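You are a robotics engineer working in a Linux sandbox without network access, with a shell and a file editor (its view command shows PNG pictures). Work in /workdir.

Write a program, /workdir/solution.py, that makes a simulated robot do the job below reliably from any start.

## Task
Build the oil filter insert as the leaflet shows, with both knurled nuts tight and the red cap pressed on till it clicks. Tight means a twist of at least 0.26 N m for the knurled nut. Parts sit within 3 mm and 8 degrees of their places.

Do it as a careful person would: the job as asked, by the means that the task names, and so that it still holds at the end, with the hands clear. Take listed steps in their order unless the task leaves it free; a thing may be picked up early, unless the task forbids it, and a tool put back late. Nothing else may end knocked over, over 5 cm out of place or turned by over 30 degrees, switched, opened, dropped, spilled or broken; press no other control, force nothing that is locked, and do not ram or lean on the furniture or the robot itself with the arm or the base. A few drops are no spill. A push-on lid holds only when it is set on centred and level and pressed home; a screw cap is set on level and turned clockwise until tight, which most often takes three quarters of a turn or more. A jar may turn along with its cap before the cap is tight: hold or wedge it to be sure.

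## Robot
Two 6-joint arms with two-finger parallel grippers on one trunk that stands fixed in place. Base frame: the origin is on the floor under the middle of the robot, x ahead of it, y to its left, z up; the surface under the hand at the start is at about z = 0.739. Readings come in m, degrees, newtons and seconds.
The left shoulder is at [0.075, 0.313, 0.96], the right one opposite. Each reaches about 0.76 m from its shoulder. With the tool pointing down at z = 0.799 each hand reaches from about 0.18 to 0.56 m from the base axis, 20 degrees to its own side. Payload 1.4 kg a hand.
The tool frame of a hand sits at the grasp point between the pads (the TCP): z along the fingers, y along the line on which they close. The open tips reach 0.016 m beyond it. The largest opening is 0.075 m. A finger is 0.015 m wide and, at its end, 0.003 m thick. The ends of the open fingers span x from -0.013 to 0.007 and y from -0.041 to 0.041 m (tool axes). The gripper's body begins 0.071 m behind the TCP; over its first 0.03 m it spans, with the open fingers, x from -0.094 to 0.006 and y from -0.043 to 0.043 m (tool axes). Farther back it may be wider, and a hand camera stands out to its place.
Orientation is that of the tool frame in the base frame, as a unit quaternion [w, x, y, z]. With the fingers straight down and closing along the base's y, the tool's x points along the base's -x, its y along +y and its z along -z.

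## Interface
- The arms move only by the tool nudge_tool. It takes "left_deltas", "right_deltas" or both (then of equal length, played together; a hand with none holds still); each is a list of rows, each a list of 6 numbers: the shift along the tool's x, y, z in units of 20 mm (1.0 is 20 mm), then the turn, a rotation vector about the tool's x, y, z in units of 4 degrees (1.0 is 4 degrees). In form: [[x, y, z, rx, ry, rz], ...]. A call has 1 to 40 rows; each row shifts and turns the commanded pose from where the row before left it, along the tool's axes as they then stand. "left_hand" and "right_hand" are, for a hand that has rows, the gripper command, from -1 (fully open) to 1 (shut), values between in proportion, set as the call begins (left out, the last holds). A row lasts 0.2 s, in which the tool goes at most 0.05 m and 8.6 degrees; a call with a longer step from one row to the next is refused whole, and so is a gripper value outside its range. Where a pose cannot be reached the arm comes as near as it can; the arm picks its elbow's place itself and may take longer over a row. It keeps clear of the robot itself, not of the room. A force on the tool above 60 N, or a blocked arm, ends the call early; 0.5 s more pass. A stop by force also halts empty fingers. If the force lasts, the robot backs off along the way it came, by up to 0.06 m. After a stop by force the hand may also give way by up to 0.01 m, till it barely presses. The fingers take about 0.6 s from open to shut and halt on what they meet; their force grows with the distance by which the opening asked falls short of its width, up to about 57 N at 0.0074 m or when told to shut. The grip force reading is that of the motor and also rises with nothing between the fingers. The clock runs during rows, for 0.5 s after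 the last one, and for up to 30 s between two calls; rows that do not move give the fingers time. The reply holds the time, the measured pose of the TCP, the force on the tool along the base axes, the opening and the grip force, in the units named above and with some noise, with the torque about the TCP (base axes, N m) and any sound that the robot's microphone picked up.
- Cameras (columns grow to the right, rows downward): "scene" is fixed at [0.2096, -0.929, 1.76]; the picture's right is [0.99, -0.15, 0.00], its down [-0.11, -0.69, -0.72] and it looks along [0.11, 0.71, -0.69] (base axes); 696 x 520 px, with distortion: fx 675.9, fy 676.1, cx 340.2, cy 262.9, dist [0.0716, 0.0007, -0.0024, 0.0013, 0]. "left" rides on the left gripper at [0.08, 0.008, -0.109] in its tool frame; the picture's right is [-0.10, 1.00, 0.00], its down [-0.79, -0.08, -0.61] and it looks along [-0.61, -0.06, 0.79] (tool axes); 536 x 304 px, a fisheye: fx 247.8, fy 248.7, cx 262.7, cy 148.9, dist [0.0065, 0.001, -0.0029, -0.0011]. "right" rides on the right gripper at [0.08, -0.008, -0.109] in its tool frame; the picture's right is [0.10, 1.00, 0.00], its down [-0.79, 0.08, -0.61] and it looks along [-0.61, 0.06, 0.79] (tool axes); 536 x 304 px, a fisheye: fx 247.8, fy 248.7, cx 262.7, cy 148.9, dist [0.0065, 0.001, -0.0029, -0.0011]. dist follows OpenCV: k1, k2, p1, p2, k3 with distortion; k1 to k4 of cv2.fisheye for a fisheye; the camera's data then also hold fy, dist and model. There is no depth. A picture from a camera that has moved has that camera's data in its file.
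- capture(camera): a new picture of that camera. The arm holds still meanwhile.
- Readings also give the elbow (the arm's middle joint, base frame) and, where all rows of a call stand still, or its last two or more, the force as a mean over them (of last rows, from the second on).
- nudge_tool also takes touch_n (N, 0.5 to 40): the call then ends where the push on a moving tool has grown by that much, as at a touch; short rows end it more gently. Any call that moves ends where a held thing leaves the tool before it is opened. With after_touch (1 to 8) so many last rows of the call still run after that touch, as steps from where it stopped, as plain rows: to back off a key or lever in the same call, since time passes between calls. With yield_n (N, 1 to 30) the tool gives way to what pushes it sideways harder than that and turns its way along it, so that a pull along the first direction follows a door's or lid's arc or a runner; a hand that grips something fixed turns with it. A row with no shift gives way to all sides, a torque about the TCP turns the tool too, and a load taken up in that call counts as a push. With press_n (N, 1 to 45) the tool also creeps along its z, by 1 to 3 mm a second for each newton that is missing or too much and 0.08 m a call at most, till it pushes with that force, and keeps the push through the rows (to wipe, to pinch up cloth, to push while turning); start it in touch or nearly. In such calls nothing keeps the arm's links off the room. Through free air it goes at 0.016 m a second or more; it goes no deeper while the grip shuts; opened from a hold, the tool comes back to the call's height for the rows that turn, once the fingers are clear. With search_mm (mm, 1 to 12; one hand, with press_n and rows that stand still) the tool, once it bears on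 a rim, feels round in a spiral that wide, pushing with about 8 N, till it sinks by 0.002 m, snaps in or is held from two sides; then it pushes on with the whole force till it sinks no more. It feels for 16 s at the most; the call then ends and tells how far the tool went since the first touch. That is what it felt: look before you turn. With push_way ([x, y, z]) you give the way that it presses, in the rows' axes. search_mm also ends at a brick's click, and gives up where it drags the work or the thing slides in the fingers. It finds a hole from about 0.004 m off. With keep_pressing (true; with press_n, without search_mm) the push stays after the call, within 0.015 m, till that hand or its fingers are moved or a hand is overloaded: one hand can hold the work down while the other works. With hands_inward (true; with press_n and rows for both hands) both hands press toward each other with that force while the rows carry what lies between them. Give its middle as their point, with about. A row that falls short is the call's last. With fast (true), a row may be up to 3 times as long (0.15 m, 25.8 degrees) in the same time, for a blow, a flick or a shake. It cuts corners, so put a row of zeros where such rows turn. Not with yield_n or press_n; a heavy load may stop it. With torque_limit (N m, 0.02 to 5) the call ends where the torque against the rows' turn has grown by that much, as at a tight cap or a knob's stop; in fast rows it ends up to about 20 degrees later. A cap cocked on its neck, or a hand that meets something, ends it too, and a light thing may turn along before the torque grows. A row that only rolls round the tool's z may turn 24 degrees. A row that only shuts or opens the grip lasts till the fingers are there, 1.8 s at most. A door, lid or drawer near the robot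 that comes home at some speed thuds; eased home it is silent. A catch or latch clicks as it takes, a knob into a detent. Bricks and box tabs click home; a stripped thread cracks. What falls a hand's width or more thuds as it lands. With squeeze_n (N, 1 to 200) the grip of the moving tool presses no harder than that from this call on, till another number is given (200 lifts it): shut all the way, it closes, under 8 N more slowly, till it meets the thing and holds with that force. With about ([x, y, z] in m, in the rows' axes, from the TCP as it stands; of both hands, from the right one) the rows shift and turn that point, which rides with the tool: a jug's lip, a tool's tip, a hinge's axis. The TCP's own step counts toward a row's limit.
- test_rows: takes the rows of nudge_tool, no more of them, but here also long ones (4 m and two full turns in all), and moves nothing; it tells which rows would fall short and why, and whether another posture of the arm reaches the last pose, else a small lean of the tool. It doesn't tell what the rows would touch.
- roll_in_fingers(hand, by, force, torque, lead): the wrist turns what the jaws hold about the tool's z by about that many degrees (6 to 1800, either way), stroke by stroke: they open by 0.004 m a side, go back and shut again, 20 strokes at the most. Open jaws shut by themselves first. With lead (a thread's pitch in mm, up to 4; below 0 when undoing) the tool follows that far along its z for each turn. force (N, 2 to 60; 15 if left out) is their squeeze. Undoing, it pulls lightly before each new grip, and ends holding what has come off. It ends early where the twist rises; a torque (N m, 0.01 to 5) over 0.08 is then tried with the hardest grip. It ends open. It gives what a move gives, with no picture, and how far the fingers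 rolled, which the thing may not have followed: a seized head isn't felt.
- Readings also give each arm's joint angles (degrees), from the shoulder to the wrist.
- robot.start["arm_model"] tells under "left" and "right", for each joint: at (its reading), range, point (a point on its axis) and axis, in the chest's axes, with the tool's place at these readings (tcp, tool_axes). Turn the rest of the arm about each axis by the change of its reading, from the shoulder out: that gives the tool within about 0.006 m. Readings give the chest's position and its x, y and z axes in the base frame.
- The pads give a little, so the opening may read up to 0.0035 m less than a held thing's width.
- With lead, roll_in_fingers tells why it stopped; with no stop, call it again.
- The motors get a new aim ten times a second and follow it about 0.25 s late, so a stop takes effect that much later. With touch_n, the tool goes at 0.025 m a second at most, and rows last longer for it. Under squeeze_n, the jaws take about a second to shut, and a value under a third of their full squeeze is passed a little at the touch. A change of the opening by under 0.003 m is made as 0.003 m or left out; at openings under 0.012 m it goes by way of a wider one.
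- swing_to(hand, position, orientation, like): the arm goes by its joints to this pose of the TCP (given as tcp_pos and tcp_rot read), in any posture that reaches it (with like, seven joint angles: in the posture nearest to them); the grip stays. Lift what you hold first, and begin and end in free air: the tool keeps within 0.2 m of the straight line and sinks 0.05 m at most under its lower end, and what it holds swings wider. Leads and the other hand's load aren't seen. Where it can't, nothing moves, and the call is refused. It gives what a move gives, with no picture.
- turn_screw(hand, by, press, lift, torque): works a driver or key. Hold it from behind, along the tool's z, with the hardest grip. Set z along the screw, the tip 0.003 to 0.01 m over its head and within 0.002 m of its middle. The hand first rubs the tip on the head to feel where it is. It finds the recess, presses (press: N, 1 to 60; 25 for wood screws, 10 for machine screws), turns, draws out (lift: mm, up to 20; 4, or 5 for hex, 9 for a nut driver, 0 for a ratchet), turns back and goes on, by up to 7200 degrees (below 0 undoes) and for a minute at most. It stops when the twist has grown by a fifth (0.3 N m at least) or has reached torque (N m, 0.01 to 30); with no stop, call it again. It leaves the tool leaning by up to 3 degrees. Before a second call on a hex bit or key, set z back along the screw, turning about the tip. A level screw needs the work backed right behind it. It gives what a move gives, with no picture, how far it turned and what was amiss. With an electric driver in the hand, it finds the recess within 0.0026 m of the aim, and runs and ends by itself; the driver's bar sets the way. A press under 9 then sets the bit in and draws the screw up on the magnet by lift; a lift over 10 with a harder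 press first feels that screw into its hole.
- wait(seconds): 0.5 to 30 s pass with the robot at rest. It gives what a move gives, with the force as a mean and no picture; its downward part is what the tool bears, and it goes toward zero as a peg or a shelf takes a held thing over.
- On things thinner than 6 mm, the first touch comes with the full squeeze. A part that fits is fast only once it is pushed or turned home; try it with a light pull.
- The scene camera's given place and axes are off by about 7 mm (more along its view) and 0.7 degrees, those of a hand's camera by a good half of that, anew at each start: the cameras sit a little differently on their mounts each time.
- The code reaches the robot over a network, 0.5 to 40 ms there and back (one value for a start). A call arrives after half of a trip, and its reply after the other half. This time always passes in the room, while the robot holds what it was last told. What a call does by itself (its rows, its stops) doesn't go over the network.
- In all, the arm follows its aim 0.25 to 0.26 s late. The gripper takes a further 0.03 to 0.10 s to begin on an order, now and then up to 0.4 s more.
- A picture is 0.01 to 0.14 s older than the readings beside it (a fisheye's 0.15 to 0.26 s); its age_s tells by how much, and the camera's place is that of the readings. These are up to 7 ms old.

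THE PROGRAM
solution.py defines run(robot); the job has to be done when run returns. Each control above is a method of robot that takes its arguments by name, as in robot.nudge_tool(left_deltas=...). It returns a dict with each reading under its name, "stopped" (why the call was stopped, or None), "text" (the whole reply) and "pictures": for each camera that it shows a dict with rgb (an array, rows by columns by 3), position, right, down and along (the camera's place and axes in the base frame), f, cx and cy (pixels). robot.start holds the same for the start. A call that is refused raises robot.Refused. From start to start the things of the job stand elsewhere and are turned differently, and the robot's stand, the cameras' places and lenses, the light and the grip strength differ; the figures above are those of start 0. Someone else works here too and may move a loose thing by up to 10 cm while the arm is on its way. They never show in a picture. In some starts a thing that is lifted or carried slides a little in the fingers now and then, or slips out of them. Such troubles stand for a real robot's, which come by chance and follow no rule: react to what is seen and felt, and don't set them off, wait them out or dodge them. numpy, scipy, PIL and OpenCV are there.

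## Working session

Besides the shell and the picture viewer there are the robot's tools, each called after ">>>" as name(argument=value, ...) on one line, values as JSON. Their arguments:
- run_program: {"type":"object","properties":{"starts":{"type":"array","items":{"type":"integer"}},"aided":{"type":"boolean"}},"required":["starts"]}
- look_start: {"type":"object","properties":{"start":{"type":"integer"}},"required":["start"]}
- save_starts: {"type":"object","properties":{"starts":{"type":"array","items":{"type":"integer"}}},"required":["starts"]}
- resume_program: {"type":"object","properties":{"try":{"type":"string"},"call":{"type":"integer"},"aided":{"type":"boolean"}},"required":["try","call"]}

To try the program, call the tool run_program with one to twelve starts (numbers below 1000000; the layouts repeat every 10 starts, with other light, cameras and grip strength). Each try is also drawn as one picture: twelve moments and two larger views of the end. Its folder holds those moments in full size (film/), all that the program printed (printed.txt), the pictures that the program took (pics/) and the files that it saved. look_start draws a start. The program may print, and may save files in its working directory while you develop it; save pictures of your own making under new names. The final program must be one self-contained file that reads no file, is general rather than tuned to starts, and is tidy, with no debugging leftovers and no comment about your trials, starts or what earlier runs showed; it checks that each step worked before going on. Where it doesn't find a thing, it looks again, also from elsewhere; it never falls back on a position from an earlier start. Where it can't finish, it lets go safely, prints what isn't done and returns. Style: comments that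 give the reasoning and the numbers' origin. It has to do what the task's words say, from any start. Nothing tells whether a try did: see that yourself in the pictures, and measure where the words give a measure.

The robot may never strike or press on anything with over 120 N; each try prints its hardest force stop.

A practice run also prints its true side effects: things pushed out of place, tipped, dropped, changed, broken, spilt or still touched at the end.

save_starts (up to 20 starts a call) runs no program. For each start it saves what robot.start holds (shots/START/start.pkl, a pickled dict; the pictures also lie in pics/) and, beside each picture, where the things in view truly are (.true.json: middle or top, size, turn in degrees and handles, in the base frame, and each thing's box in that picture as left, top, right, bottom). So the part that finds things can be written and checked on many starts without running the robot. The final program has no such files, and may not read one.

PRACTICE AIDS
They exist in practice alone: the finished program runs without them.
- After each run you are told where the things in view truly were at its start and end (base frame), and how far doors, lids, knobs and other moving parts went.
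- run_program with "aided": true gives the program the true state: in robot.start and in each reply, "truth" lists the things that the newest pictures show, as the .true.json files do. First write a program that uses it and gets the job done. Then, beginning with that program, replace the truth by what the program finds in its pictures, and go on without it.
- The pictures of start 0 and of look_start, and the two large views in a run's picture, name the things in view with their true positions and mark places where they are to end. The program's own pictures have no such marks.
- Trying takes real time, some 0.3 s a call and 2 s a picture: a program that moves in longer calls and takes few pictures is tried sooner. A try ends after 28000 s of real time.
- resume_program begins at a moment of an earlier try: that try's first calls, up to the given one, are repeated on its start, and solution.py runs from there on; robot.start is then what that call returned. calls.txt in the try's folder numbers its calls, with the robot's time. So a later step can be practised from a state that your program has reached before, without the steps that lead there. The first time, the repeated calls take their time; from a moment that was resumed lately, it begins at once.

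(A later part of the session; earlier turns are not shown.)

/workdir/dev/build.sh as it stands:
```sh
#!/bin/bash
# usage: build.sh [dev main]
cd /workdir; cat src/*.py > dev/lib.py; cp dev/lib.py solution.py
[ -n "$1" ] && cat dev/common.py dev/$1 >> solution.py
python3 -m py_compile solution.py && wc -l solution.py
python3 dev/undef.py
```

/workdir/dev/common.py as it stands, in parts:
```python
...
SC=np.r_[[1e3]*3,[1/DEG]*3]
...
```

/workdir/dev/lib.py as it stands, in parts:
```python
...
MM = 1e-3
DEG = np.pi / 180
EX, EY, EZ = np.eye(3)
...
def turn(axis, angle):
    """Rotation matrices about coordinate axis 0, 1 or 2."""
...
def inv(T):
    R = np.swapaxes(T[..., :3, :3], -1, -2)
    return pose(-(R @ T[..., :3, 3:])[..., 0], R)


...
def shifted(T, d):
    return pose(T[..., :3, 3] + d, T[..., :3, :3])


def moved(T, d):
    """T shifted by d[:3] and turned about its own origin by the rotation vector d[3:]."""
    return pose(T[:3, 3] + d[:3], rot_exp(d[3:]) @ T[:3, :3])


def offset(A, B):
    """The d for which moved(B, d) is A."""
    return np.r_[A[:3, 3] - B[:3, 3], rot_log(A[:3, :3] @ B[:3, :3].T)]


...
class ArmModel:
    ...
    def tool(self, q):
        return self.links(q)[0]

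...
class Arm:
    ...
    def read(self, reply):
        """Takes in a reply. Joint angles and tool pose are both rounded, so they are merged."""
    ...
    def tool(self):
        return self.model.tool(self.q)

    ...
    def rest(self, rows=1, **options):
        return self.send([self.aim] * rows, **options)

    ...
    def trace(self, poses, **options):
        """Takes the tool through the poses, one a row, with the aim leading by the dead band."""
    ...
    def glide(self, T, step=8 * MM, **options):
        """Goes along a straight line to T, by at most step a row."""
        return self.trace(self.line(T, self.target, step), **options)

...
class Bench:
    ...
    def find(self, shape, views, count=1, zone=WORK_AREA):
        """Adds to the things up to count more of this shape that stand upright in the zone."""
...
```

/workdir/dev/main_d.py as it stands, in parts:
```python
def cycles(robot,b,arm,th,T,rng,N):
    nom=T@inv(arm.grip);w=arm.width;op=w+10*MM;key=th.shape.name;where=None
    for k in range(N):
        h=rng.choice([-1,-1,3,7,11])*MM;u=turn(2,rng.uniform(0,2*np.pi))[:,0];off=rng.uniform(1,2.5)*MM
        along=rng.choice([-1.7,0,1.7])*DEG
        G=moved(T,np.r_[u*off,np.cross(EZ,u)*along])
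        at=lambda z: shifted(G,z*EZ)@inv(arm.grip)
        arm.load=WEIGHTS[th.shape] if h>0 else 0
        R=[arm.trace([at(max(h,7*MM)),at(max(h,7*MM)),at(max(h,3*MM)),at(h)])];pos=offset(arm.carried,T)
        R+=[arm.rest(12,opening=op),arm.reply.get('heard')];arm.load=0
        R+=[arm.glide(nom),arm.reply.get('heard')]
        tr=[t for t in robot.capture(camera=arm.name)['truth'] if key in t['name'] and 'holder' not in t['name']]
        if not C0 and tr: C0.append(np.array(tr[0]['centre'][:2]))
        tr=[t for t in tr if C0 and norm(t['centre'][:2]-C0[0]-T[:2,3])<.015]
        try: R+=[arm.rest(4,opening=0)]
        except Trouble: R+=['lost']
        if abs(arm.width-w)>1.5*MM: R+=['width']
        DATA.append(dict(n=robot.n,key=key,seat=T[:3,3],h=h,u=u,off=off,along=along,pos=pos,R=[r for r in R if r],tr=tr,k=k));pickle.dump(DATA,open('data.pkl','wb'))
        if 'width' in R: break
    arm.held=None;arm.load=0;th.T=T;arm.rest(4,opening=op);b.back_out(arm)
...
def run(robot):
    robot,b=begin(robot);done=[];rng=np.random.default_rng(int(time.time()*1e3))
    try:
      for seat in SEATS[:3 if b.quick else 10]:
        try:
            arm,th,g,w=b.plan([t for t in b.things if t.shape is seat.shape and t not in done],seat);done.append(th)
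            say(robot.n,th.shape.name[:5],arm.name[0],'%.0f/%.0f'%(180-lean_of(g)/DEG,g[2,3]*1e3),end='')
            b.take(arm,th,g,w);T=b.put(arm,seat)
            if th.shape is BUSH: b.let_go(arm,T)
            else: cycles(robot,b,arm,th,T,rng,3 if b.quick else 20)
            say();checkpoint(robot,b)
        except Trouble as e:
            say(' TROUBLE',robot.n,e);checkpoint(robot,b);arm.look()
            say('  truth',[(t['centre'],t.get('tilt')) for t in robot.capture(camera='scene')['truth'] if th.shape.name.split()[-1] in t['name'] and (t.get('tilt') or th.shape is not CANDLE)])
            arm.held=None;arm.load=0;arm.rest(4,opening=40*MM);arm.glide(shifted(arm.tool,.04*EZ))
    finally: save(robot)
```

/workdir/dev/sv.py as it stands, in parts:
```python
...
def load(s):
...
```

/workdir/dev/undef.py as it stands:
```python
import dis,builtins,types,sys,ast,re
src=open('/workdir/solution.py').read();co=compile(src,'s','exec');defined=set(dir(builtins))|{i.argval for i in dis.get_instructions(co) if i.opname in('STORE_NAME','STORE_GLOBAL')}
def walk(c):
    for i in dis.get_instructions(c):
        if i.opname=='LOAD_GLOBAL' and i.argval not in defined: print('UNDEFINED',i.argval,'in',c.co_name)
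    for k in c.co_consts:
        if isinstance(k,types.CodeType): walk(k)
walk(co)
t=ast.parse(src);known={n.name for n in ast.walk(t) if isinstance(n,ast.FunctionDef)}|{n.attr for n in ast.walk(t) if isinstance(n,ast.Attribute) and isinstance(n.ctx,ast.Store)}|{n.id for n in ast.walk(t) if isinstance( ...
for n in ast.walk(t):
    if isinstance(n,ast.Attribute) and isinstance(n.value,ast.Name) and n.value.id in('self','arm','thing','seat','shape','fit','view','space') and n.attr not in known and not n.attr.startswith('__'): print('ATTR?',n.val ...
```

```bash
cd /workdir; cat > dev/t33.py <<'E'
import pickle,glob,numpy as np,collections,sys
C=collections.defaultdict(lambda:[0,0,0])
for f in sorted(glob.glob('/workdir/runs/%s_start*/data.pkl'%sys.argv[1])):
    prev=None
    for d in pickle.load(open(f,'rb')):
        y=d['tr'][0]['yaw'] if d['tr'] else None
        dy=abs((y-prev+180)%360-180) if d['k'] and y is not None and prev is not None else 0;prev=y
        key=(d['key'],round(d['h']*1e3),round(d['along']*57.3,1));C[key][0]+=1;C[key][1]+=bool(d['R']);C[key][2]+=int(dy>15)
        if d['R'] or dy>15: print(f[-11:-9],d['n'],key,'seat',(d['seat'][:2]*1e3).round(),'u %d'%np.degrees(np.arctan2(d['u'][1],d['u'][0])),(d['pos']*([1e3]*3+[57.3]*3)).round(1)[:5],dy,[r if len(r)<12 else r[15:17]+r[r.find(':'):][-0:60][-14:] for r in d['R']])
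for k in sorted(C): print(k,C[k])
E
python3 dev/t33.py 030; grep -A1 TROUBLE runs/030*/log.txt | cut -c1-400
```

```text
20 172 ('shaft', 11, np.float64(0.0)) seat [0. 0.] u -80 [ 1.7 -3.3 15.7 -0.5 -0.3] 0 ['d,d', 'lost', 'width']
20 210 ('candle', -1, np.float64(1.7)) seat [57. 19.] u 144 [ 1.5 -1.9  2.3 -1.4 -1.9] 46.0 []
20 245 ('candle', 11, np.float64(0.0)) seat [57. 19.] u -121 [-2.4  0.9 11.9  0.3  0.3] 0 ['lost', 'width']
20 307 ('candle', 7, np.float64(-1.7)) seat [ 57. -19.] u -42 [ 0.2  0.3  7.5 -0.8 -1.1] 38.0 []
20 327 ('candle', -1, np.float64(-1.7)) seat [ 57. -19.] u -21 [ 2.1  0.7  4.8 -0.5 -1.4] 0 ['d,d', 'lost', 'width']
20 390 ('candle', 3, np.float64(1.7)) seat [35. 49.] u 142 [ 1.8 -0.4  2.3 -1.2 -1.8] 0 ['lost', 'width']
20 459 ('candle', -1, np.float64(-1.7)) seat [ 35. -49.] u -165 [ 0.5 -0.   2.8 -0.   1.3] 0 ['lost', 'width']
20 547 ('candle', 11, np.float64(-1.7)) seat [-35.  49.] u -156 [ 2.7  2.7 15.8  0.   0.7] 0 ['lost', 'width']
20 589 ('candle', 3, np.float64(1.7)) seat [-35. -49.] u 159 [ 0.8 -1.3  1.9 -0.6 -2. ] 0 ['lost', 'width']
20 660 ('candle', 7, np.float64(-1.7)) seat [-57.  19.] u -178 [-0.   1.   6.9 -0.1  1.1] 0 ['thud', 'lost', 'width']
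20 774 ('candle', -1, np.float64(1.7)) seat [-57. -19.] u 143 [-0.6 -1.6  1.7 -1.2 -1.6] 38.0 []
20 779 ('candle', 11, np.float64(-1.7)) seat [-57. -19.] u 101 [-0.1  0.3 12.7  1.4  0.2] 23.0 []
21 302 ('candle', 11, np.float64(-1.7)) seat [57. 19.] u -108 [-2.3 -1.3 13.  -1.4  0.6] 38.0 []
21 312 ('candle', -1, np.float64(1.7)) seat [57. 19.] u -23 [-3.   2.1 -1.5  1.   2.3] 0 ['lost', 'width']
21 350 ('candle', 3, np.float64(1.7)) seat [ 57. -19.] u -147 [-1.6 -0.2  2.1  1.2 -1.5] 0 ['lost', 'width']
21 379 ('candle', 11, np.float64(-1.7)) seat [35. 49.] u -3 [-0.2  0.4  8.2  0.3 -1.2] 0 ['lost', 'width']
21 443 ('candle', 7, np.float64(0.0)) seat [ 35. -49.] u -110 [ 0.4 -1.3  7.3  0.1 -0.1] 0 ['lost', 'width']
21 477 ('candle', 7, np.float64(1.7)) seat [-35.  49.] u -94 [-0.3 -0.6  5.4  1.7  0. ] 67.0 []
21 517 ('candle', -1, np.float64(1.7)) seat [-35.  49.] u 80 [-0.2  0.4  0.2 -1.8  0.6] 16.0 []
21 522 ('candle', 7, np.float64(1.7)) seat [-35.  49.] u 44 [ 1.   0.9  5.1 -1.1  1.4] 44.0 []
21 606 ('candle', 11, np.float64(1.7)) seat [-35. -49.] u -97 [ 3.5 -0.6 10.3  2.1 -0.7] 55.0 []
21 611 ('candle', 11, np.float64(0.0)) seat [-35. -49.] u 53 [ 4.1  0.9 16.  -0.1  0. ] 83.0 []
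21 626 ('candle', 7, np.float64(-1.7)) seat [-35. -49.] u -120 [ 1.1 -0.5  9.7 -1.1  0.7] 115.0 []
21 646 ('candle', 7, np.float64(-1.7)) seat [-35. -49.] u 157 [0.8 0.4 8.9 0.8 1.4] 64.0 []
21 681 ('candle', 11, np.float64(0.0)) seat [-35. -49.] u -9 [ 2.6 -1.2 14.7 -0.4  0.2] 19.0 []
21 686 ('candle', 11, np.float64(1.7)) seat [-35. -49.] u 20 [ 1.4  0.  14.4 -0.6  1.6] 0 ['width']
21 717 ('candle', -1, np.float64(1.7)) seat [-57.  19.] u -146 [-0.9  0.6  1.2  1.  -1.8] 0 ['thud']
21 752 ('candle', -1, np.float64(1.7)) seat [-57.  19.] u 46 [-0.3  0.2  0.  -1.5  1.6] 34.0 []
21 757 ('candle', 11, np.float64(-1.7)) seat [-57.  19.] u 44 [-0.1 -0.4  7.9  0.7 -0.5] 0 ['lost', 'width']
21 845 ('candle', 7, np.float64(0.0)) seat [-57. -19.] u 97 [-0.8  1.1 10.9 -0.1 -0.1] 0 ['thud', 'lost', 'width']
22 167 ('shaft', 11, np.float64(-1.7)) seat [0. 0.] u 64 [-1.3  1.6  7.1  1.9 -0.4] 0 ['d,d', 'lost', 'width']
22 208 ('candle', 7, np.float64(1.7)) seat [57. 19.] u -151 [ 0.2  0.9  5.7  0.9 -1.7] 0 ['lost', 'width']
22 271 ('candle', 7, np.float64(0.0)) seat [ 57. -19.] u -55 [-0.2 -1.   5.8  0.1 -0.1] 26.0 []
22 286 ('candle', 11, np.float64(0.0)) seat [ 57. -19.] u -64 [-1.1 -0.9 10.7 -0.   0.1] 22.0 []
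22 291 ('candle', 3, np.float64(1.7)) seat [ 57. -19.] u -48 [ 0.8 -1.   3.8  1.3  1. ] 20.0 []
22 301 ('candle', -1, np.float64(-1.7)) seat [ 57. -19.] u -153 [ 0.1  0.3  1.3 -0.4  1.2] 0 ['lost', 'width']
22 360 ('candle', -1, np.float64(-1.7)) seat [35. 49.] u 172 [ 0.6 -0.3  0.4  0.2  1.2] 0 ['thud', 'lost', 'width']
22 393 ('candle', 11, np.float64(1.7)) seat [ 35. -49.] u -39 [ 0.4  0.3 10.1  1.2  1.5] 0 ['thud', 'lost', 'width']
22 456 ('candle', 7, np.float64(0.0)) seat [-35.  49.] u 21 [0.5 1.1 5.6 0.2 0.3] 88.0 []
22 476 ('candle', 7, np.float64(0.0)) seat [-35.  49.] u -154 [-1.9 -1.3  6.   0.  -0.1] 25.0 []
22 511 ('candle', -1, np.float64(-1.7)) seat [-35.  49.] u -126 [ 0.1 -1.6  2.1 -1.5  0.7] 66.0 []
22 521 ('candle', 7, np.float64(0.0)) seat [-35.  49.] u -147 [ 0.2 -1.1  8.5 -0.  -0.2] 0 ['lost', 'width']
22 554 ('candle', 7, np.float64(-1.7)) seat [-35. -49.] u -139 [-0.7  0.2  4.4 -1.   1.2] 132.0 []
22 564 ('candle', 11, np.float64(0.0)) seat [-35. -49.] u -96 [-0.3 -1.   9.   0.2 -0. ] 16.0 []
22 574 ('candle', -1, np.float64(1.7)) seat [-35. -49.] u 147 [-0.2  0.8 -0.4 -1.3 -1.7] 0 ['2  N (the readin', 'lost', 'width']
22 607 ('candle', -1, np.float64(1.7)) seat [-57.  19.] u 121 [-2.5 -2.  -4.5 -2.1 -0.7] 104.0 []
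22 617 ('candle', 11, np.float64(0.0)) seat [-57.  19.] u 39 [-0.3 -0.5  5.8 -0.5  0.4] 0 ['lost', 'width']
22 660 ('candle', -1, np.float64(-1.7)) seat [-57. -19.] u 85 [ 0.   1.1  0.8  1.6 -0.5] 22.0 []
22 665 ('candle', 11, np.float64(0.0)) seat [-57. -19.] u 32 [-1.3  1.7 12.7  0.2  0.3] 0 ['lost', 'width']
23 173 ('shaft', 11, np.float64(1.7)) seat [0. 0.] u 25 [ 3.4 -0.8 12.6 -1.1  1.2] 0 ['thud, thud', 'lost', 'width']
23 245 ('candle', 11, np.float64(-1.7)) seat [57. 19.] u -20 [-1.9  3.4  8.4 -0.4 -0.8] 20.0 []
23 255 ('candle', 7, np.float64(0.0)) seat [57. 19.] u -179 [-2.1  2.6  4.8  0.3  0.5] 58.0 []
23 260 ('candle', 11, np.float64(1.7)) seat [57. 19.] u -122 [-0.6  1.2 10.1  1.3 -0.4] 20.0 []
23 352 ('candle', -1, np.float64(-1.7)) seat [ 57. -19.] u -73 [-1.5 -0.2 -4.  -1.2 -0.1] 33.0 []
23 357 ('candle', 3, np.float64(-1.7)) seat [ 57. -19.] u 84 [-0.   2.1  2.3  1.7  0.1] 0 ['thud', 'lost', 'width']
23 434 ('candle', 3, np.float64(1.7)) seat [35. 49.] u -29 [0.1 0.5 3.9 0.8 1.5] 16.0 []
23 459 ('candle', 7, np.float64(0.0)) seat [35. 49.] u 75 [0.3 1.6 8.3 0.  0. ] 0 ['dd', 'lost', 'width']
23 547 ('candle', -1, np.float64(1.7)) seat [ 35. -49.] u -24 [-2.5  0.2 -1.8  0.9  2.4] 0 ['lost', 'width']
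23 625 ('candle', 11, np.float64(0.0)) seat [-35.  49.] u -128 [-1.9 -1.3 12.9  0.3  0. ] 67.0 []
23 702 ('candle', 3, np.float64(1.7)) seat [-35. -49.] u 30 [-0.2  1.6  2.6 -0.9  2.1] 84.0 []
23 742 ('candle', 11, np.float64(-1.7)) seat [-35. -49.] u 13 [-0.8  1.2  9.3  0.4 -1.2] 60.0 []
23 762 ('candle', 11, np.float64(-1.7)) seat [-35. -49.] u 22 [-2.2  2.8  7.9  0.9 -0.9] 16.0 []
23 767 ('candle', 11, np.float64(0.0)) seat [-35. -49.] u -14 [ 0.2  1.3 10.3  0.2  0.1] 40.0 []
23 830 ('candle', 11, np.float64(0.0)) seat [-57.  19.] u -167 [-2.7 -2.9  8.4 -0.   0.6] 47.0 []
23 850 ('candle', 11, np.float64(-1.7)) seat [-57.  19.] u -171 [-2.4 -0.8 11.2 -0.3  1.7] 119.0 []
23 860 ('candle', 7, np.float64(0.0)) seat [-57.  19.] u 55 [-1.2 -1.2  3.5 -0.2  0.8] 16.0 []
23 915 ('candle', 7, np.float64(1.7)) seat [-57.  19.] u -146 [-3.1 -3.1  1.8  0.9 -0.7] 79.0 []
23 945 ('candle', 7, np.float64(1.7)) seat [-57. -19.] u -111 [ 0.5 -0.7  6.   2.3 -0.8] 0 ['thud', 'lost', 'width']
24 384 ('candle', 3, np.float64(1.7)) seat [57. 19.] u 141 [ 0.6  0.   2.1 -1.2 -1.7] 19.0 []
24 448 ('candle', 11, np.float64(0.0)) seat [ 57. -19.] u -35 [-0.   1.5 10.6  0.2  0.3] 28.0 []
24 463 ('candle', 11, np.float64(0.0)) seat [ 57. -19.] u 10 [ 0.4  0.3 10.2 -0.1  0.3] 17.0 []
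24 567 ('candle', 7, np.float64(-1.7)) seat [35. 49.] u -146 [ 0.  -1.2  6.5 -1.   1.1] 25.0 []
24 582 ('candle', 11, np.float64(-1.7)) seat [35. 49.] u 89 [ 1.9  0.1 11.6  1.2 -0.3] 0 ['lost', 'width']
24 620 ('candle', 11, np.float64(0.0)) seat [ 35. -49.] u -53 [ 0.3 -1.6 10.  -0.4  0.1] 0 ['lost', 'width']
24 653 ('candle', 7, np.float64(1.7)) seat [-35.  49.] u 98 [ 0.2  0.9  8.6 -1.7 -0.4] 30.0 []
24 780 ('candle', 3, np.float64(-1.7)) seat [-35. -49.] u 111 [0.1 1.2 4.5 1.6 0.4] 39.0 []
24 800 ('candle', 7, np.float64(0.0)) seat [-35. -49.] u -148 [-0.7  0.2  5.8  0.2 -0.1] 63.0 []
24 825 ('candle', 7, np.float64(-1.7)) seat [-35. -49.] u 136 [-1.6  1.8  7.9  1.   1.1] 47.0 []
24 860 ('candle', 11, np.float64(0.0)) seat [-35. -49.] u 8 [0.2 1.1 8.8 0.3 0.7] 0 ['lost', 'width']
24 909 ('candle', 11, np.float64(-1.7)) seat [-57.  19.] u 117 [0.6 0.9 9.1 1.5 0.8] 0 ['lost', 'width']
24 951 ('candle', 11, np.float64(-1.7)) seat [-57. -19.] u -99 [-0.3 -0.4 12.2 -1.3  0.3] 49.0 ['lost', 'width']
25 159 ('shaft', 7, np.float64(0.0)) seat [0. 0.] u -135 [-1.2 -0.9  7.6  0.2 -0.2] 0 ['lost', 'width']
25 202 ('candle', 11, np.float64(-1.7)) seat [57. 19.] u 25 [-0.1  1.3 12.3  0.5 -1.5] 0 ['width']
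25 236 ('candle', 11, np.float64(1.7)) seat [ 57. -19.] u -126 [-1.6 -0.8  8.6  1.3 -0.6] 19.0 []
25 241 ('candle', -1, np.float64(1.7)) seat [ 57. -19.] u 91 [-1.3 -0.5 -2.3 -2.3  0.3] 30.0 []
25 256 ('candle', 11, np.float64(-1.7)) seat [ 57. -19.] u 98 [-0.5 -0.4  9.   1.4  0.7] 0 ['thud', 'lost', 'width']
25 288 ('candle', 11, np.float64(0.0)) seat [35. 49.] u 96 [-1.1  1.5  8.9  0.   0.2] 0 ['lost', 'width']
25 356 ('candle', 3, np.float64(1.7)) seat [ 35. -49.] u 72 [-1.7  0.1  1.  -2.2  0.9] 0 ['lost', 'width']
25 417 ('candle', -1, np.float64(-1.7)) seat [-35.  49.] u -14 [-0.2  0.2 -1.9 -0.4 -1.1] 26.0 []
25 437 ('candle', -1, np.float64(-1.7)) seat [-35.  49.] u -8 [-1.   1.  -3.6  0.  -1.2] 45.0 []
25 442 ('candle', -1, np.float64(-1.7)) seat [-35.  49.] u -40 [-1.2  0.8 -1.4 -1.2 -0.9] 24.0 []
25 457 ('candle', 7, np.float64(-1.7)) seat [-35.  49.] u 70 [-0.3  1.   3.6  1.3  0.1] 0 ['1 9 N (the readi', 'width']
25 520 ('candle', -1, np.float64(-1.7)) seat [-35. -49.] u 66 [-1.1  1.  -0.4  1.5 -0.6] 23.0 []
25 555 ('candle', 3, np.float64(-1.7)) seat [-35. -49.] u 18 [-0.1  0.5 -2.2  0.7 -1.3] 36.0 []
25 575 ('candle', 11, np.float64(0.0)) seat [-35. -49.] u 100 [0.4 0.4 9.3 0.  0. ] 42.0 []
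25 629 ('candle', 7, np.float64(1.7)) seat [-57.  19.] u -170 [ 1.9  3.3  5.3  0.5 -2.1] 0 ['thud, thud', 'lost', 'width']
25 698 ('candle', -1, np.float64(-1.7)) seat [-57. -19.] u 16 [-0.9 -0.4 -1.1  0.5 -1.2] 22.0 []
25 708 ('candle', 3, np.float64(-1.7)) seat [-57. -19.] u -57 [ 0.   0.1  1.9 -1.2 -0.6] 54.0 []
25 718 ('candle', 11, np.float64(0.0)) seat [-57. -19.] u 117 [-0.8  1.   9.5 -0.1 -0. ] 0 ['lost', 'width']
26 162 ('shaft', -1, np.float64(-1.7)) seat [0. 0.] u -150 [-1.3 -1.6  0.  -1.   1.4] 0 ['2  N (the readin']
26 172 ('shaft', 3, np.float64(1.7)) seat [0. 0.] u 82 [-1.7  0.8 -3.4 -2.1  1.1] 0.0 ['4  N (the readin']
26 177 ('shaft', 11, np.float64(0.0)) seat [0. 0.] u -48 [ 9.7 -2.9 18.6 -0.4 -1.9] 0 ['lost', 'width']
26 223 ('candle', 7, np.float64(0.0)) seat [57. 19.] u -15 [-1.   3.1  2.   0.6  0.9] 22.0 []
26 243 ('candle', 7, np.float64(-1.7)) seat [57. 19.] u 84 [-0.3  2.   6.2  1.7  0.4] 0 ['lost', 'width']
26 286 ('candle', 7, np.float64(-1.7)) seat [ 57. -19.] u 21 [-11.8  -7.9  -2.4  -0.7   0.6] 65.0 []
26 306 ('candle', 11, np.float64(1.7)) seat [ 57. -19.] u -128 [-8.6 -8.2  4.1  0.4  0.2] 93.0 []
26 336 ('candle', -1, np.float64(1.7)) seat [ 57. -19.] u 93 [-10.   -7.   -5.9  -2.6   1.5] 0 ['thud', 'lost', 'width']
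26 370 ('candle', 11, np.float64(1.7)) seat [35. 49.] u -102 [ 0.3 -0.5 18.5  1.7 -0.5] 3.0 ['width']
26 409 ('candle', -1, np.float64(-1.7)) seat [ 35. -49.] u -170 [-5.  -1.1 -5.2 -0.4  2.5] 0 ['thud', 'lost', 'width']
26 447 ('candle', 3, np.float64(-1.7)) seat [-35.  49.] u 145 [-2.  -0.3  5.   0.9  1.4] 0 ['width']
26 490 ('candle', -1, np.float64(-1.7)) seat [-35. -49.] u 170 [-3.9  1.5 -3.3  0.6  1.9] 17.0 []
26 515 ('candle', 7, np.float64(-1.7)) seat [-35. -49.] u 82 [-1.6  1.7  7.6  1.6 -0.1] 57.0 []
26 525 ('candle', 7, np.float64(-1.7)) seat [-35. -49.] u 9 [-2.1  1.   4.6  0.3 -1.6] 22.0 []
26 560 ('candle', -1, np.float64(1.7)) seat [-35. -49.] u 13 [-1.  -0.6 -2.4 -0.3  1.9] 0 ['3  N (the readin', 'lost', 'width']
26 644 ('candle', 7, np.float64(1.7)) seat [-57.  19.] u -105 [-0.2 -1.1  6.   1.5 -0. ] 22.0 []
26 674 ('candle', 11, np.float64(0.0)) seat [-57.  19.] u 97 [-1.7  0.5  6.9 -0.5  0.7] 0 ['lost', 'width']
27 186 ('shaft', 11, np.float64(0.0)) seat [0. 0.] u -2 [ 3.2  0.5 11.6  0.  -0.2] 0 ['1 1 N (the readi', 'lost', 'width']
27 227 ('candle', 7, np.float64(1.7)) seat [57. 19.] u 9 [ 1.  -0.9  5.9 -0.   2.1] 23.0 []
27 282 ('candle', -1, np.float64(-1.7)) seat [57. 19.] u 108 [ 1.8 -1.7  1.4  1.  -0. ] 174.0 []
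27 287 ('candle', -1, np.float64(-1.7)) seat [57. 19.] u -144 [-1.1 -0.8 -1.3 -0.9  1.4] 0 ['thud', 'lost', 'width']
27 374 ('candle', 7, np.float64(0.0)) seat [ 57. -19.] u -179 [ 2.1  2.7  7.2  0.5 -0.5] 0 ['thud', 'lost', 'width']
27 417 ('candle', -1, np.float64(-1.7)) seat [35. 49.] u 77 [ 2.3 -0.8  2.8  1.2 -0.7] 16.0 []
27 422 ('candle', 3, np.float64(-1.7)) seat [35. 49.] u 174 [-1.9  0.2  5.2  0.1  1.4] 22.0 []
27 432 ('candle', 3, np.float64(-1.7)) seat [35. 49.] u -70 [ 1.7 -0.4  4.8 -1.5 -0.9] 22.0 []
27 447 ('candle', -1, np.float64(-1.7)) seat [35. 49.] u -13 [ 1.2 -0.   1.4 -0.1 -1.7] 49.0 []
27 482 ('candle', 11, np.float64(0.0)) seat [35. 49.] u -14 [ 0.5  0.3 12.7  0.1 -0. ] 70.0 []
27 492 ('candle', -1, np.float64(-1.7)) seat [35. 49.] u 117 [2.1 0.1 2.7 1.  0. ] 48.0 []
27 526 ('candle', 3, np.float64(1.7)) seat [ 35. -49.] u 53 [-0.2  0.6  3.  -1.5  1. ] 0 ['lost', 'width']
27 560 ('candle', 7, np.float64(-1.7)) seat [-35.  49.] u -17 [ 4.5 -0.8  6.9 -0.6 -1.7] 64.0 ['3  N (the readin']
27 590 ('candle', 11, np.float64(0.0)) seat [-35.  49.] u 82 [-1.6  0.6  8.   0.1  0.6] 166.0 []
27 600 ('candle', 7, np.float64(-1.7)) seat [-35.  49.] u 55 [-0.7  0.3  5.1  1.5 -0.5] 0 ['thud', 'lost', 'width']
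27 633 ('candle', 11, np.float64(-1.7)) seat [-35. -49.] u -69 [ 1.6 -1.  10.4 -1.6 -0.8] 40.0 []
27 648 ('candle', -1, np.float64(1.7)) seat [-35. -49.] u -89 [ 2.9 -1.7  2.6  1.7 -0.9] 38.0 []
27 653 ('candle', 3, np.float64(0.0)) seat [-35. -49.] u 16 [ 0.7  0.3  2.9 -0.1 -0.2] 33.0 []
27 668 ('candle', 11, np.float64(0.0)) seat [-35. -49.] u -122 [ 2.2 -1.6 11.6 -0.3 -0.5] 88.0 []
27 703 ('candle', 7, np.float64(1.7)) seat [-35. -49.] u -179 [ 2.8 -1.4  8.7 -0.6 -2.4] 28.0 []
27 723 ('candle', 11, np.float64(1.7)) seat [-35. -49.] u 42 [ 2.2  0.3 10.3 -1.4  1. ] 25.0 []
27 780 ('candle', -1, np.float64(1.7)) seat [-57.  19.] u -7 [3.9 3.4 5.6 0.4 0.9] 75.0 []
27 795 ('candle', 11, np.float64(1.7)) seat [-57.  19.] u -82 [ 4.4  2.9 12.7  2.2 -0.6] 0 ['lost', 'width']
27 836 ('candle', 11, np.float64(1.7)) seat [-57. -19.] u 179 [ 0.1 -0.1 11.2 -0.1 -1.9] 36.0 []
27 841 ('candle', 11, np.float64(0.0)) seat [-57. -19.] u -52 [ 1.4 -0.6  9.1 -0.   0.2] 0 ['lost', 'width']
29 162 ('shaft', 7, np.float64(1.7)) seat [0. 0.] u 109 [ 9.2 -4.1 26.4 -3.3 -3.2] 0 ['6  N (the readin', '1 7 N (the readi', 'width']
29 257 ('candle', 7, np.float64(1.7)) seat [57. 19.] u -60 [ 2.3 -3.2  9.2  1.   0.2] 24.0 []
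29 331 ('candle', -1, np.float64(1.7)) seat [ 57. -19.] u -1 [2.2 0.9 1.7 0.2 1.4] 19.0 []
29 336 ('candle', -1, np.float64(-1.7)) seat [ 57. -19.] u 94 [ 2.9  2.6  1.9  2.  -0.2] 22.0 []
29 346 ('candle', -1, np.float64(-1.7)) seat [ 57. -19.] u 164 [5.2 3.1 7.1 0.9 0.2] 109.0 []
29 356 ('candle', 3, np.float64(0.0)) seat [ 57. -19.] u -83 [ 7.6  0.9  8.8  0.4 -1.7] 69.0 []
29 361 ('candle', 7, np.float64(0.0)) seat [ 57. -19.] u 14 [ 2.6  1.8 11.2  0.1 -0.4] 0 ['width']
29 393 ('candle', -1, np.float64(-1.7)) seat [35. 49.] u -40 [ 0.3 -0.9  0.  -0.7 -1.3] 0 ['lost', 'width']
29 421 ('candle', 7, np.float64(1.7)) seat [ 35. -49.] u 163 [-1.3  0.8  3.6 -0.8 -1.7] 0 ['lost', 'width']
29 464 ('candle', 3, np.float64(1.7)) seat [-35.  49.] u 21 [ 4.7  0.7  6.7 -0.4  1. ] 0 ['3 1 N (the readi']
29 479 ('candle', -1, np.float64(1.7)) seat [-35.  49.] u -170 [ -6.9  -3.7 -13.8  -0.3  -0.3] 0 ['width']
29 525 ('candle', 7, np.float64(-1.7)) seat [-35. -49.] u -75 [ 4.1  0.3  8.5 -1.3 -1.2] 0 ['lost', 'width']
29 612 ('candle', 7, np.float64(0.0)) seat [-57.  19.] u -102 [ 3.1 -2.  12.8 -0.2 -0.7] 0 ['lost', 'width']
29 647 ('candle', -1, np.float64(1.7)) seat [-57. -19.] u -119 [ 3.6 -2.3  1.5  1.1 -1.4] 18.0 []
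29 677 ('candle', -1, np.float64(0.0)) seat [-57. -19.] u 50 [ 3.6 -1.5  3.3 -0.6 -0.4] 18.0 []
29 682 ('candle', 7, np.float64(-1.7)) seat [-57. -19.] u -68 [ 2.5 -1.2  4.5 -1.8 -0.7] 36.0 ['6  N (the readin']
29 697 ('candle', 7, np.float64(1.7)) seat [-57. -19.] u 36 [-0.3  4.6  1.6 -0.3  1.7] 16.0 []
29 712 ('candle', 3, np.float64(-1.7)) seat [-57. -19.] u 87 [ 0.6  2.4 -1.1  2.   0.2] 0 ['dd', 'lost', 'width']
('candle', -1, np.float64(-1.7)) [112, 7, 15]
('candle', -1, np.float64(0.0)) [89, 0, 1]
('candle', -1, np.float64(1.7)) [107, 7, 10]
('candle', 3, np.float64(-1.7)) [43, 3, 5]
('candle', 3, np.float64(0.0)) [49, 0, 2]
('candle', 3, np.float64(1.7)) [54, 6, 4]
('candle', 7, np.float64(-1.7)) [48, 7, 11]
('candle', 7, np.float64(0.0)) [48, 7, 7]
('candle', 7, np.float64(1.7)) [48, 4, 9]
('candle', 11, np.float64(-1.7)) [63, 8, 8]
('candle', 11, np.float64(0.0)) [59, 9, 13]
('candle', 11, np.float64(1.7)) [36, 4, 6]
('shaft', -1, np.float64(-1.7)) [7, 1, 0]
('shaft', -1, np.float64(0.0)) [14, 0, 0]
('shaft', -1, np.float64(1.7)) [8, 0, 0]
('shaft', 3, np.float64(-1.7)) [2, 0, 0]
('shaft', 3, np.float64(1.7)) [9, 1, 0]
('shaft', 7, np.float64(-1.7)) [1, 0, 0]
('shaft', 7, np.float64(0.0)) [3, 1, 0]
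('shaft', 7, np.float64(1.7)) [4, 1, 0]
('shaft', 11, np.float64(-1.7)) [4, 1, 0]
('shaft', 11, np.float64(0.0)) [7, 3, 0]
('shaft', 11, np.float64(1.7)) [4, 1, 0]
runs/030_start21/log.txt:105 bush l 35/35 seen 1.2,3.3,-0.5 15 TROUBLE 108 the bush is not where it was
runs/030_start21/log.txt-  truth [([0.692, 0.179, 0.749], 0)]
--
runs/030_start24/log.txt:106 bush l 20/36 seen -3.8,-6.9,-0.2 19 TROUBLE 109 the bush is not where it was
runs/030_start24/log.txt-  truth [([0.6, 0.193, 0.75], 0)]
```

```bash
cd /workdir
python3 - <<'E'
p='/workdir/dev/main_d.py';t=open(p).read()
a=t.index("        h=rng.choice");b=t.index("        R+=[arm.glide(nom)")
t=t[:a]+"""        h=k%5 if b.quick else rng.choice([0,1,1,2,2,3,3,4,4]);u,v=turn(2,rng.uniform(0,2*np.pi,2))[:,:,0];off=rng.uniform(0,2)*MM
        along=(.8 if h==0 else 1.5)*DEG
        G=moved(T,np.r_[u*off,np.cross(EZ,v)*along])
        at=lambda z: shifted(G,z*MM*EZ)@inv(arm.grip)
        arm.load=0
        R=[arm.trace([at(6),at(6),at(2),at(-1)])];pos=offset(arm.carried,T)
        if h==1: R+=[arm.rest(5,opening=0,squeeze_n=1)]
        if h==2: R+=[arm.trace([at(-1),at(-1),at(-1),at(-4),at(-7),at(-9)],opening=0,squeeze_n=1),arm.glide(arm.tool)]
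        if h==3: R+=[arm.rest(5,opening=22.2*MM)]
        if h==4: R+=[arm.rest(5,opening=21.8*MM)]
        mid=(arm.width,arm.reply[arm.name+'_finger_force'],(offset(arm.carried,T)*SC).round(1),arm.tool[:3,1]@v)
        R+=[arm.rest(11,opening=op,squeeze_n=200),arm.reply.get('heard')]
"""+t[b:]
t=t.replace("C0.append(np.array(tr[0]['centre'][:2]))","C0.append(max(tr,key=lambda t:t['centre'][2])['centre'][:2]-T[:2,3])").replace("pos=pos,","pos=pos,mid=mid,").replace("SEATS[:3 if","SEATS[2:3 if").replace("rng,3 if b.quick else 20","rng,10 if b.quick else 20")
open(p,'w').write(t)
E
dev/build.sh main_d.py
```

```text
1652 solution.py
```

>>> resume_program(try="027_start24", call=99, aided=true)

```text
start 24: the program ran to its end; ended at 357 s after 84 calls; force stops 0; side effects: none; picture: runs/031_start24/film.png
truly, at the start (base frame, m): filter candle middle [0.325, 0.239, 0.807], turned -107.0 degrees; filter candle middle [0.378, 0.223, 0.807], turned -107.0 degrees; filter candle middle [0.308, 0.186, 0.807], turned -107.0 degrees; filter candle middle [0.362, 0.169, 0.807], turned -107.0 degrees; filter candle middle [0.452, -0.162, 0.807], turned -92.0 degrees; filter candle middle [0.508, -0.164, 0.807], turned -92.0 degrees; filter candle middle [0.45, -0.218, 0.807], turned -92.0 degrees; filter candle middle [0.506, -0.22, 0.807], turned -92.0 degrees; distance tube middle [0.415, 0.426, 0.818], turned -75.0 degrees; distance tube middle [0.444, 0.314, 0.818], turned -75.0 degrees; bronze bush middle [0.561, 0.118, 0.75], turned -82.0 degrees; drive shaft middle [0.43, 0.37, 0.822], turned -75.0 degrees; top plate middle [0.439, -0.354, 0.747], turned -99.0 degrees; gear wheel middle [0.305, -0.095, 0.743], turned -133.0 degrees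; retaining cap middle [0.326, 0.014, 0.743], turned -164.0 degrees; knurled nut middle [0.303, -0.349, 0.744], turned 39.0 degrees
truly, at the end (base frame, m): filter candle middle [0.325, 0.239, 0.807], turned -107.0 degrees; filter candle middle [0.378, 0.223, 0.807], turned -107.0 degrees; filter candle middle [0.535, 0.01, 0.823], turned -125.0 degrees; filter candle middle [0.362, 0.169, 0.807], turned -107.0 degrees; filter candle middle [0.452, -0.162, 0.807], turned -92.0 degrees; filter candle middle [0.508, -0.164, 0.807], turned -92.0 degrees; filter candle middle [0.45, -0.218, 0.807], turned -92.0 degrees; filter candle middle [0.506, -0.22, 0.807], turned -92.0 degrees; distance tube middle [0.415, 0.426, 0.818], turned -75.0 degrees; distance tube middle [0.444, 0.314, 0.818], turned -75.0 degrees; bronze bush middle [0.561, 0.118, 0.75], turned -82.0 degrees; drive shaft middle [0.43, 0.37, 0.822], turned -75.0 degrees; top plate middle [0.439, -0.354, 0.747], turned -99.0 degrees; retaining cap middle [0.326, 0.014, 0.743], turned -164.0 degrees; knurled nut middle [0.303, -0.349, 0.744], turned 39.0 degrees; knurled nut middle [0.273, 0.094, 0.744], turned 96.0 degrees
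```

```bash
cd /workdir; python3 -c "
import pickle
for d in pickle.load(open('runs/031_start24/data.pkl','rb')): print(d['h'],(d['pos']*([1e3]*3+[57.3]*3)).round(1),d['mid'][:3],d['R'],[(t['yaw']) for t in d['tr']])"
```

```text
0 [-0.5 -0.4  0.7 -0.4 -0.6 -0. ] (0.0208, 53.6, array([-0.5, -0.4,  0.7, -0.4, -0.6, -0. ])) [] [-132.0]
1 [ 0.2 -0.   1.  -0.7  1.4 -0.1] (0.0213, 5.8, array([ 0.5, -0.1,  1.4, -0.7,  1.4, -0.1])) [] [-132.0]
2 [-1.1 -2.  -1.8 -0.2 -1.4 -0.3] (0.0216, 4.8, array([-0.7, -1. , -1.5, -0.2, -1.5, -0.5])) [] [-133.0]
3 [ 0.1  1.1  1.6 -1.2  0.  -0. ] (0.0224, 3.5, array([ 7.5,  4.7,  9.4, -0.7, -1.4, -0. ])) [] [-88.0]
4 [-2.4 -1.2 -3.6  1.2  0.4 -0.1] (0.0218, 0.1, array([-0.7,  0.5, -2.8,  1.5,  0.3, -0.2])) [] [-88.0]
0 [ 0.3 -0.8  0.2  0.2 -0.9  0.1] (0.0208, 54.0, array([ 0.3, -0.8,  0.2,  0.2, -0.9,  0.1])) [] [-88.0]
1 [-0.2 -0.3  0.9 -1.1 -1.1 -0.1] (0.0216, 4.8, array([ 0.2, -0.1,  1.4, -0.9, -1.3, -0.1])) [] [-110.0]
2 [-0.2 -0.2  0.5  1.1  0.7 -0.2] (0.0216, 4.5, array([-0.6,  0.5,  0.7,  1.4,  0.7, -0.4])) [] [-110.0]
3 [ 0.1 -0.3  1.1 -1.6 -0.  -0.2] (0.0218, 0.8, array([ 1.3,  0.7, -0.8, -1.4, -0.3, -0.2])) [] [-111.0]
4 [-1.9 -1.8 -2.3 -1.4  1.2  0.1] (0.0221, 1.3, array([ 0.5, -0.4, -1. , -1.1,  0.7,  0.1])) [] [-125.0]
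```

```bash
cd /workdir && wc -l src/*.py dev/*.py | tail -70 && cat dev/build.sh
```

```text
   183 src/a_basics.py
   279 src/b_vision.py
   165 src/c_parts.py
    48 src/d_hand.py
   114 src/e_model.py
   192 src/f_arm.py
   118 src/g_space.py
   202 src/h_bench.py
    76 src/i_plan.py
   202 src/j_job.py
    63 dev/bundle.py
    16 dev/ck.py
    31 dev/common.py
    37 dev/devbot.py
    46 dev/errfit.py
    11 dev/ev.py
     1 dev/fake.py
    32 dev/fing.py
    76 dev/fit1.py
    18 dev/fit2.py
    26 dev/fit3.py
    64 dev/kin.py
  1579 dev/lib.py
    10 dev/logs.py
    28 dev/main_a.py
    50 dev/main_b.py
     8 dev/main_c.py
    32 dev/main_close.py
    42 dev/main_d.py
    10 dev/main_survey.py
    12 dev/mont.py
    19 dev/plot.py
    11 dev/rec.py
    14 dev/show.py
    34 dev/sv.py
    25 dev/t1.py
    29 dev/t10.py
    10 dev/t11.py
    14 dev/t12.py
    10 dev/t13.py
    10 dev/t14.py
    27 dev/t15.py
    16 dev/t16.py
    15 dev/t17.py
    16 dev/t18.py
     7 dev/t19.py
    18 dev/t2.py
    12 dev/t20.py
    35 dev/t21.py
    16 dev/t22.py
     7 dev/t23.py
     8 dev/t24.py
    10 dev/t25.py
    16 dev/t26.py
     7 dev/t27.py
    13 dev/t28.py
    10 dev/t29.py
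     8 dev/t3.py
    16 dev/t30.py
    14 dev/t31.py
    13 dev/t32.py
    10 dev/t33.py
    32 dev/t4.py
    34 dev/t5.py
    13 dev/t6.py
    13 dev/t7.py
    18 dev/t8.py
    20 dev/t9.py
    11 dev/undef.py
  4382 total
#!/bin/bash
# usage: build.sh [dev main]
cd /workdir; cat src/*.py > dev/lib.py; cp dev/lib.py solution.py
[ -n "$1" ] && cat dev/common.py dev/$1 >> solution.py
python3 -m py_compile solution.py && wc -l solution.py
python3 dev/undef.py
```

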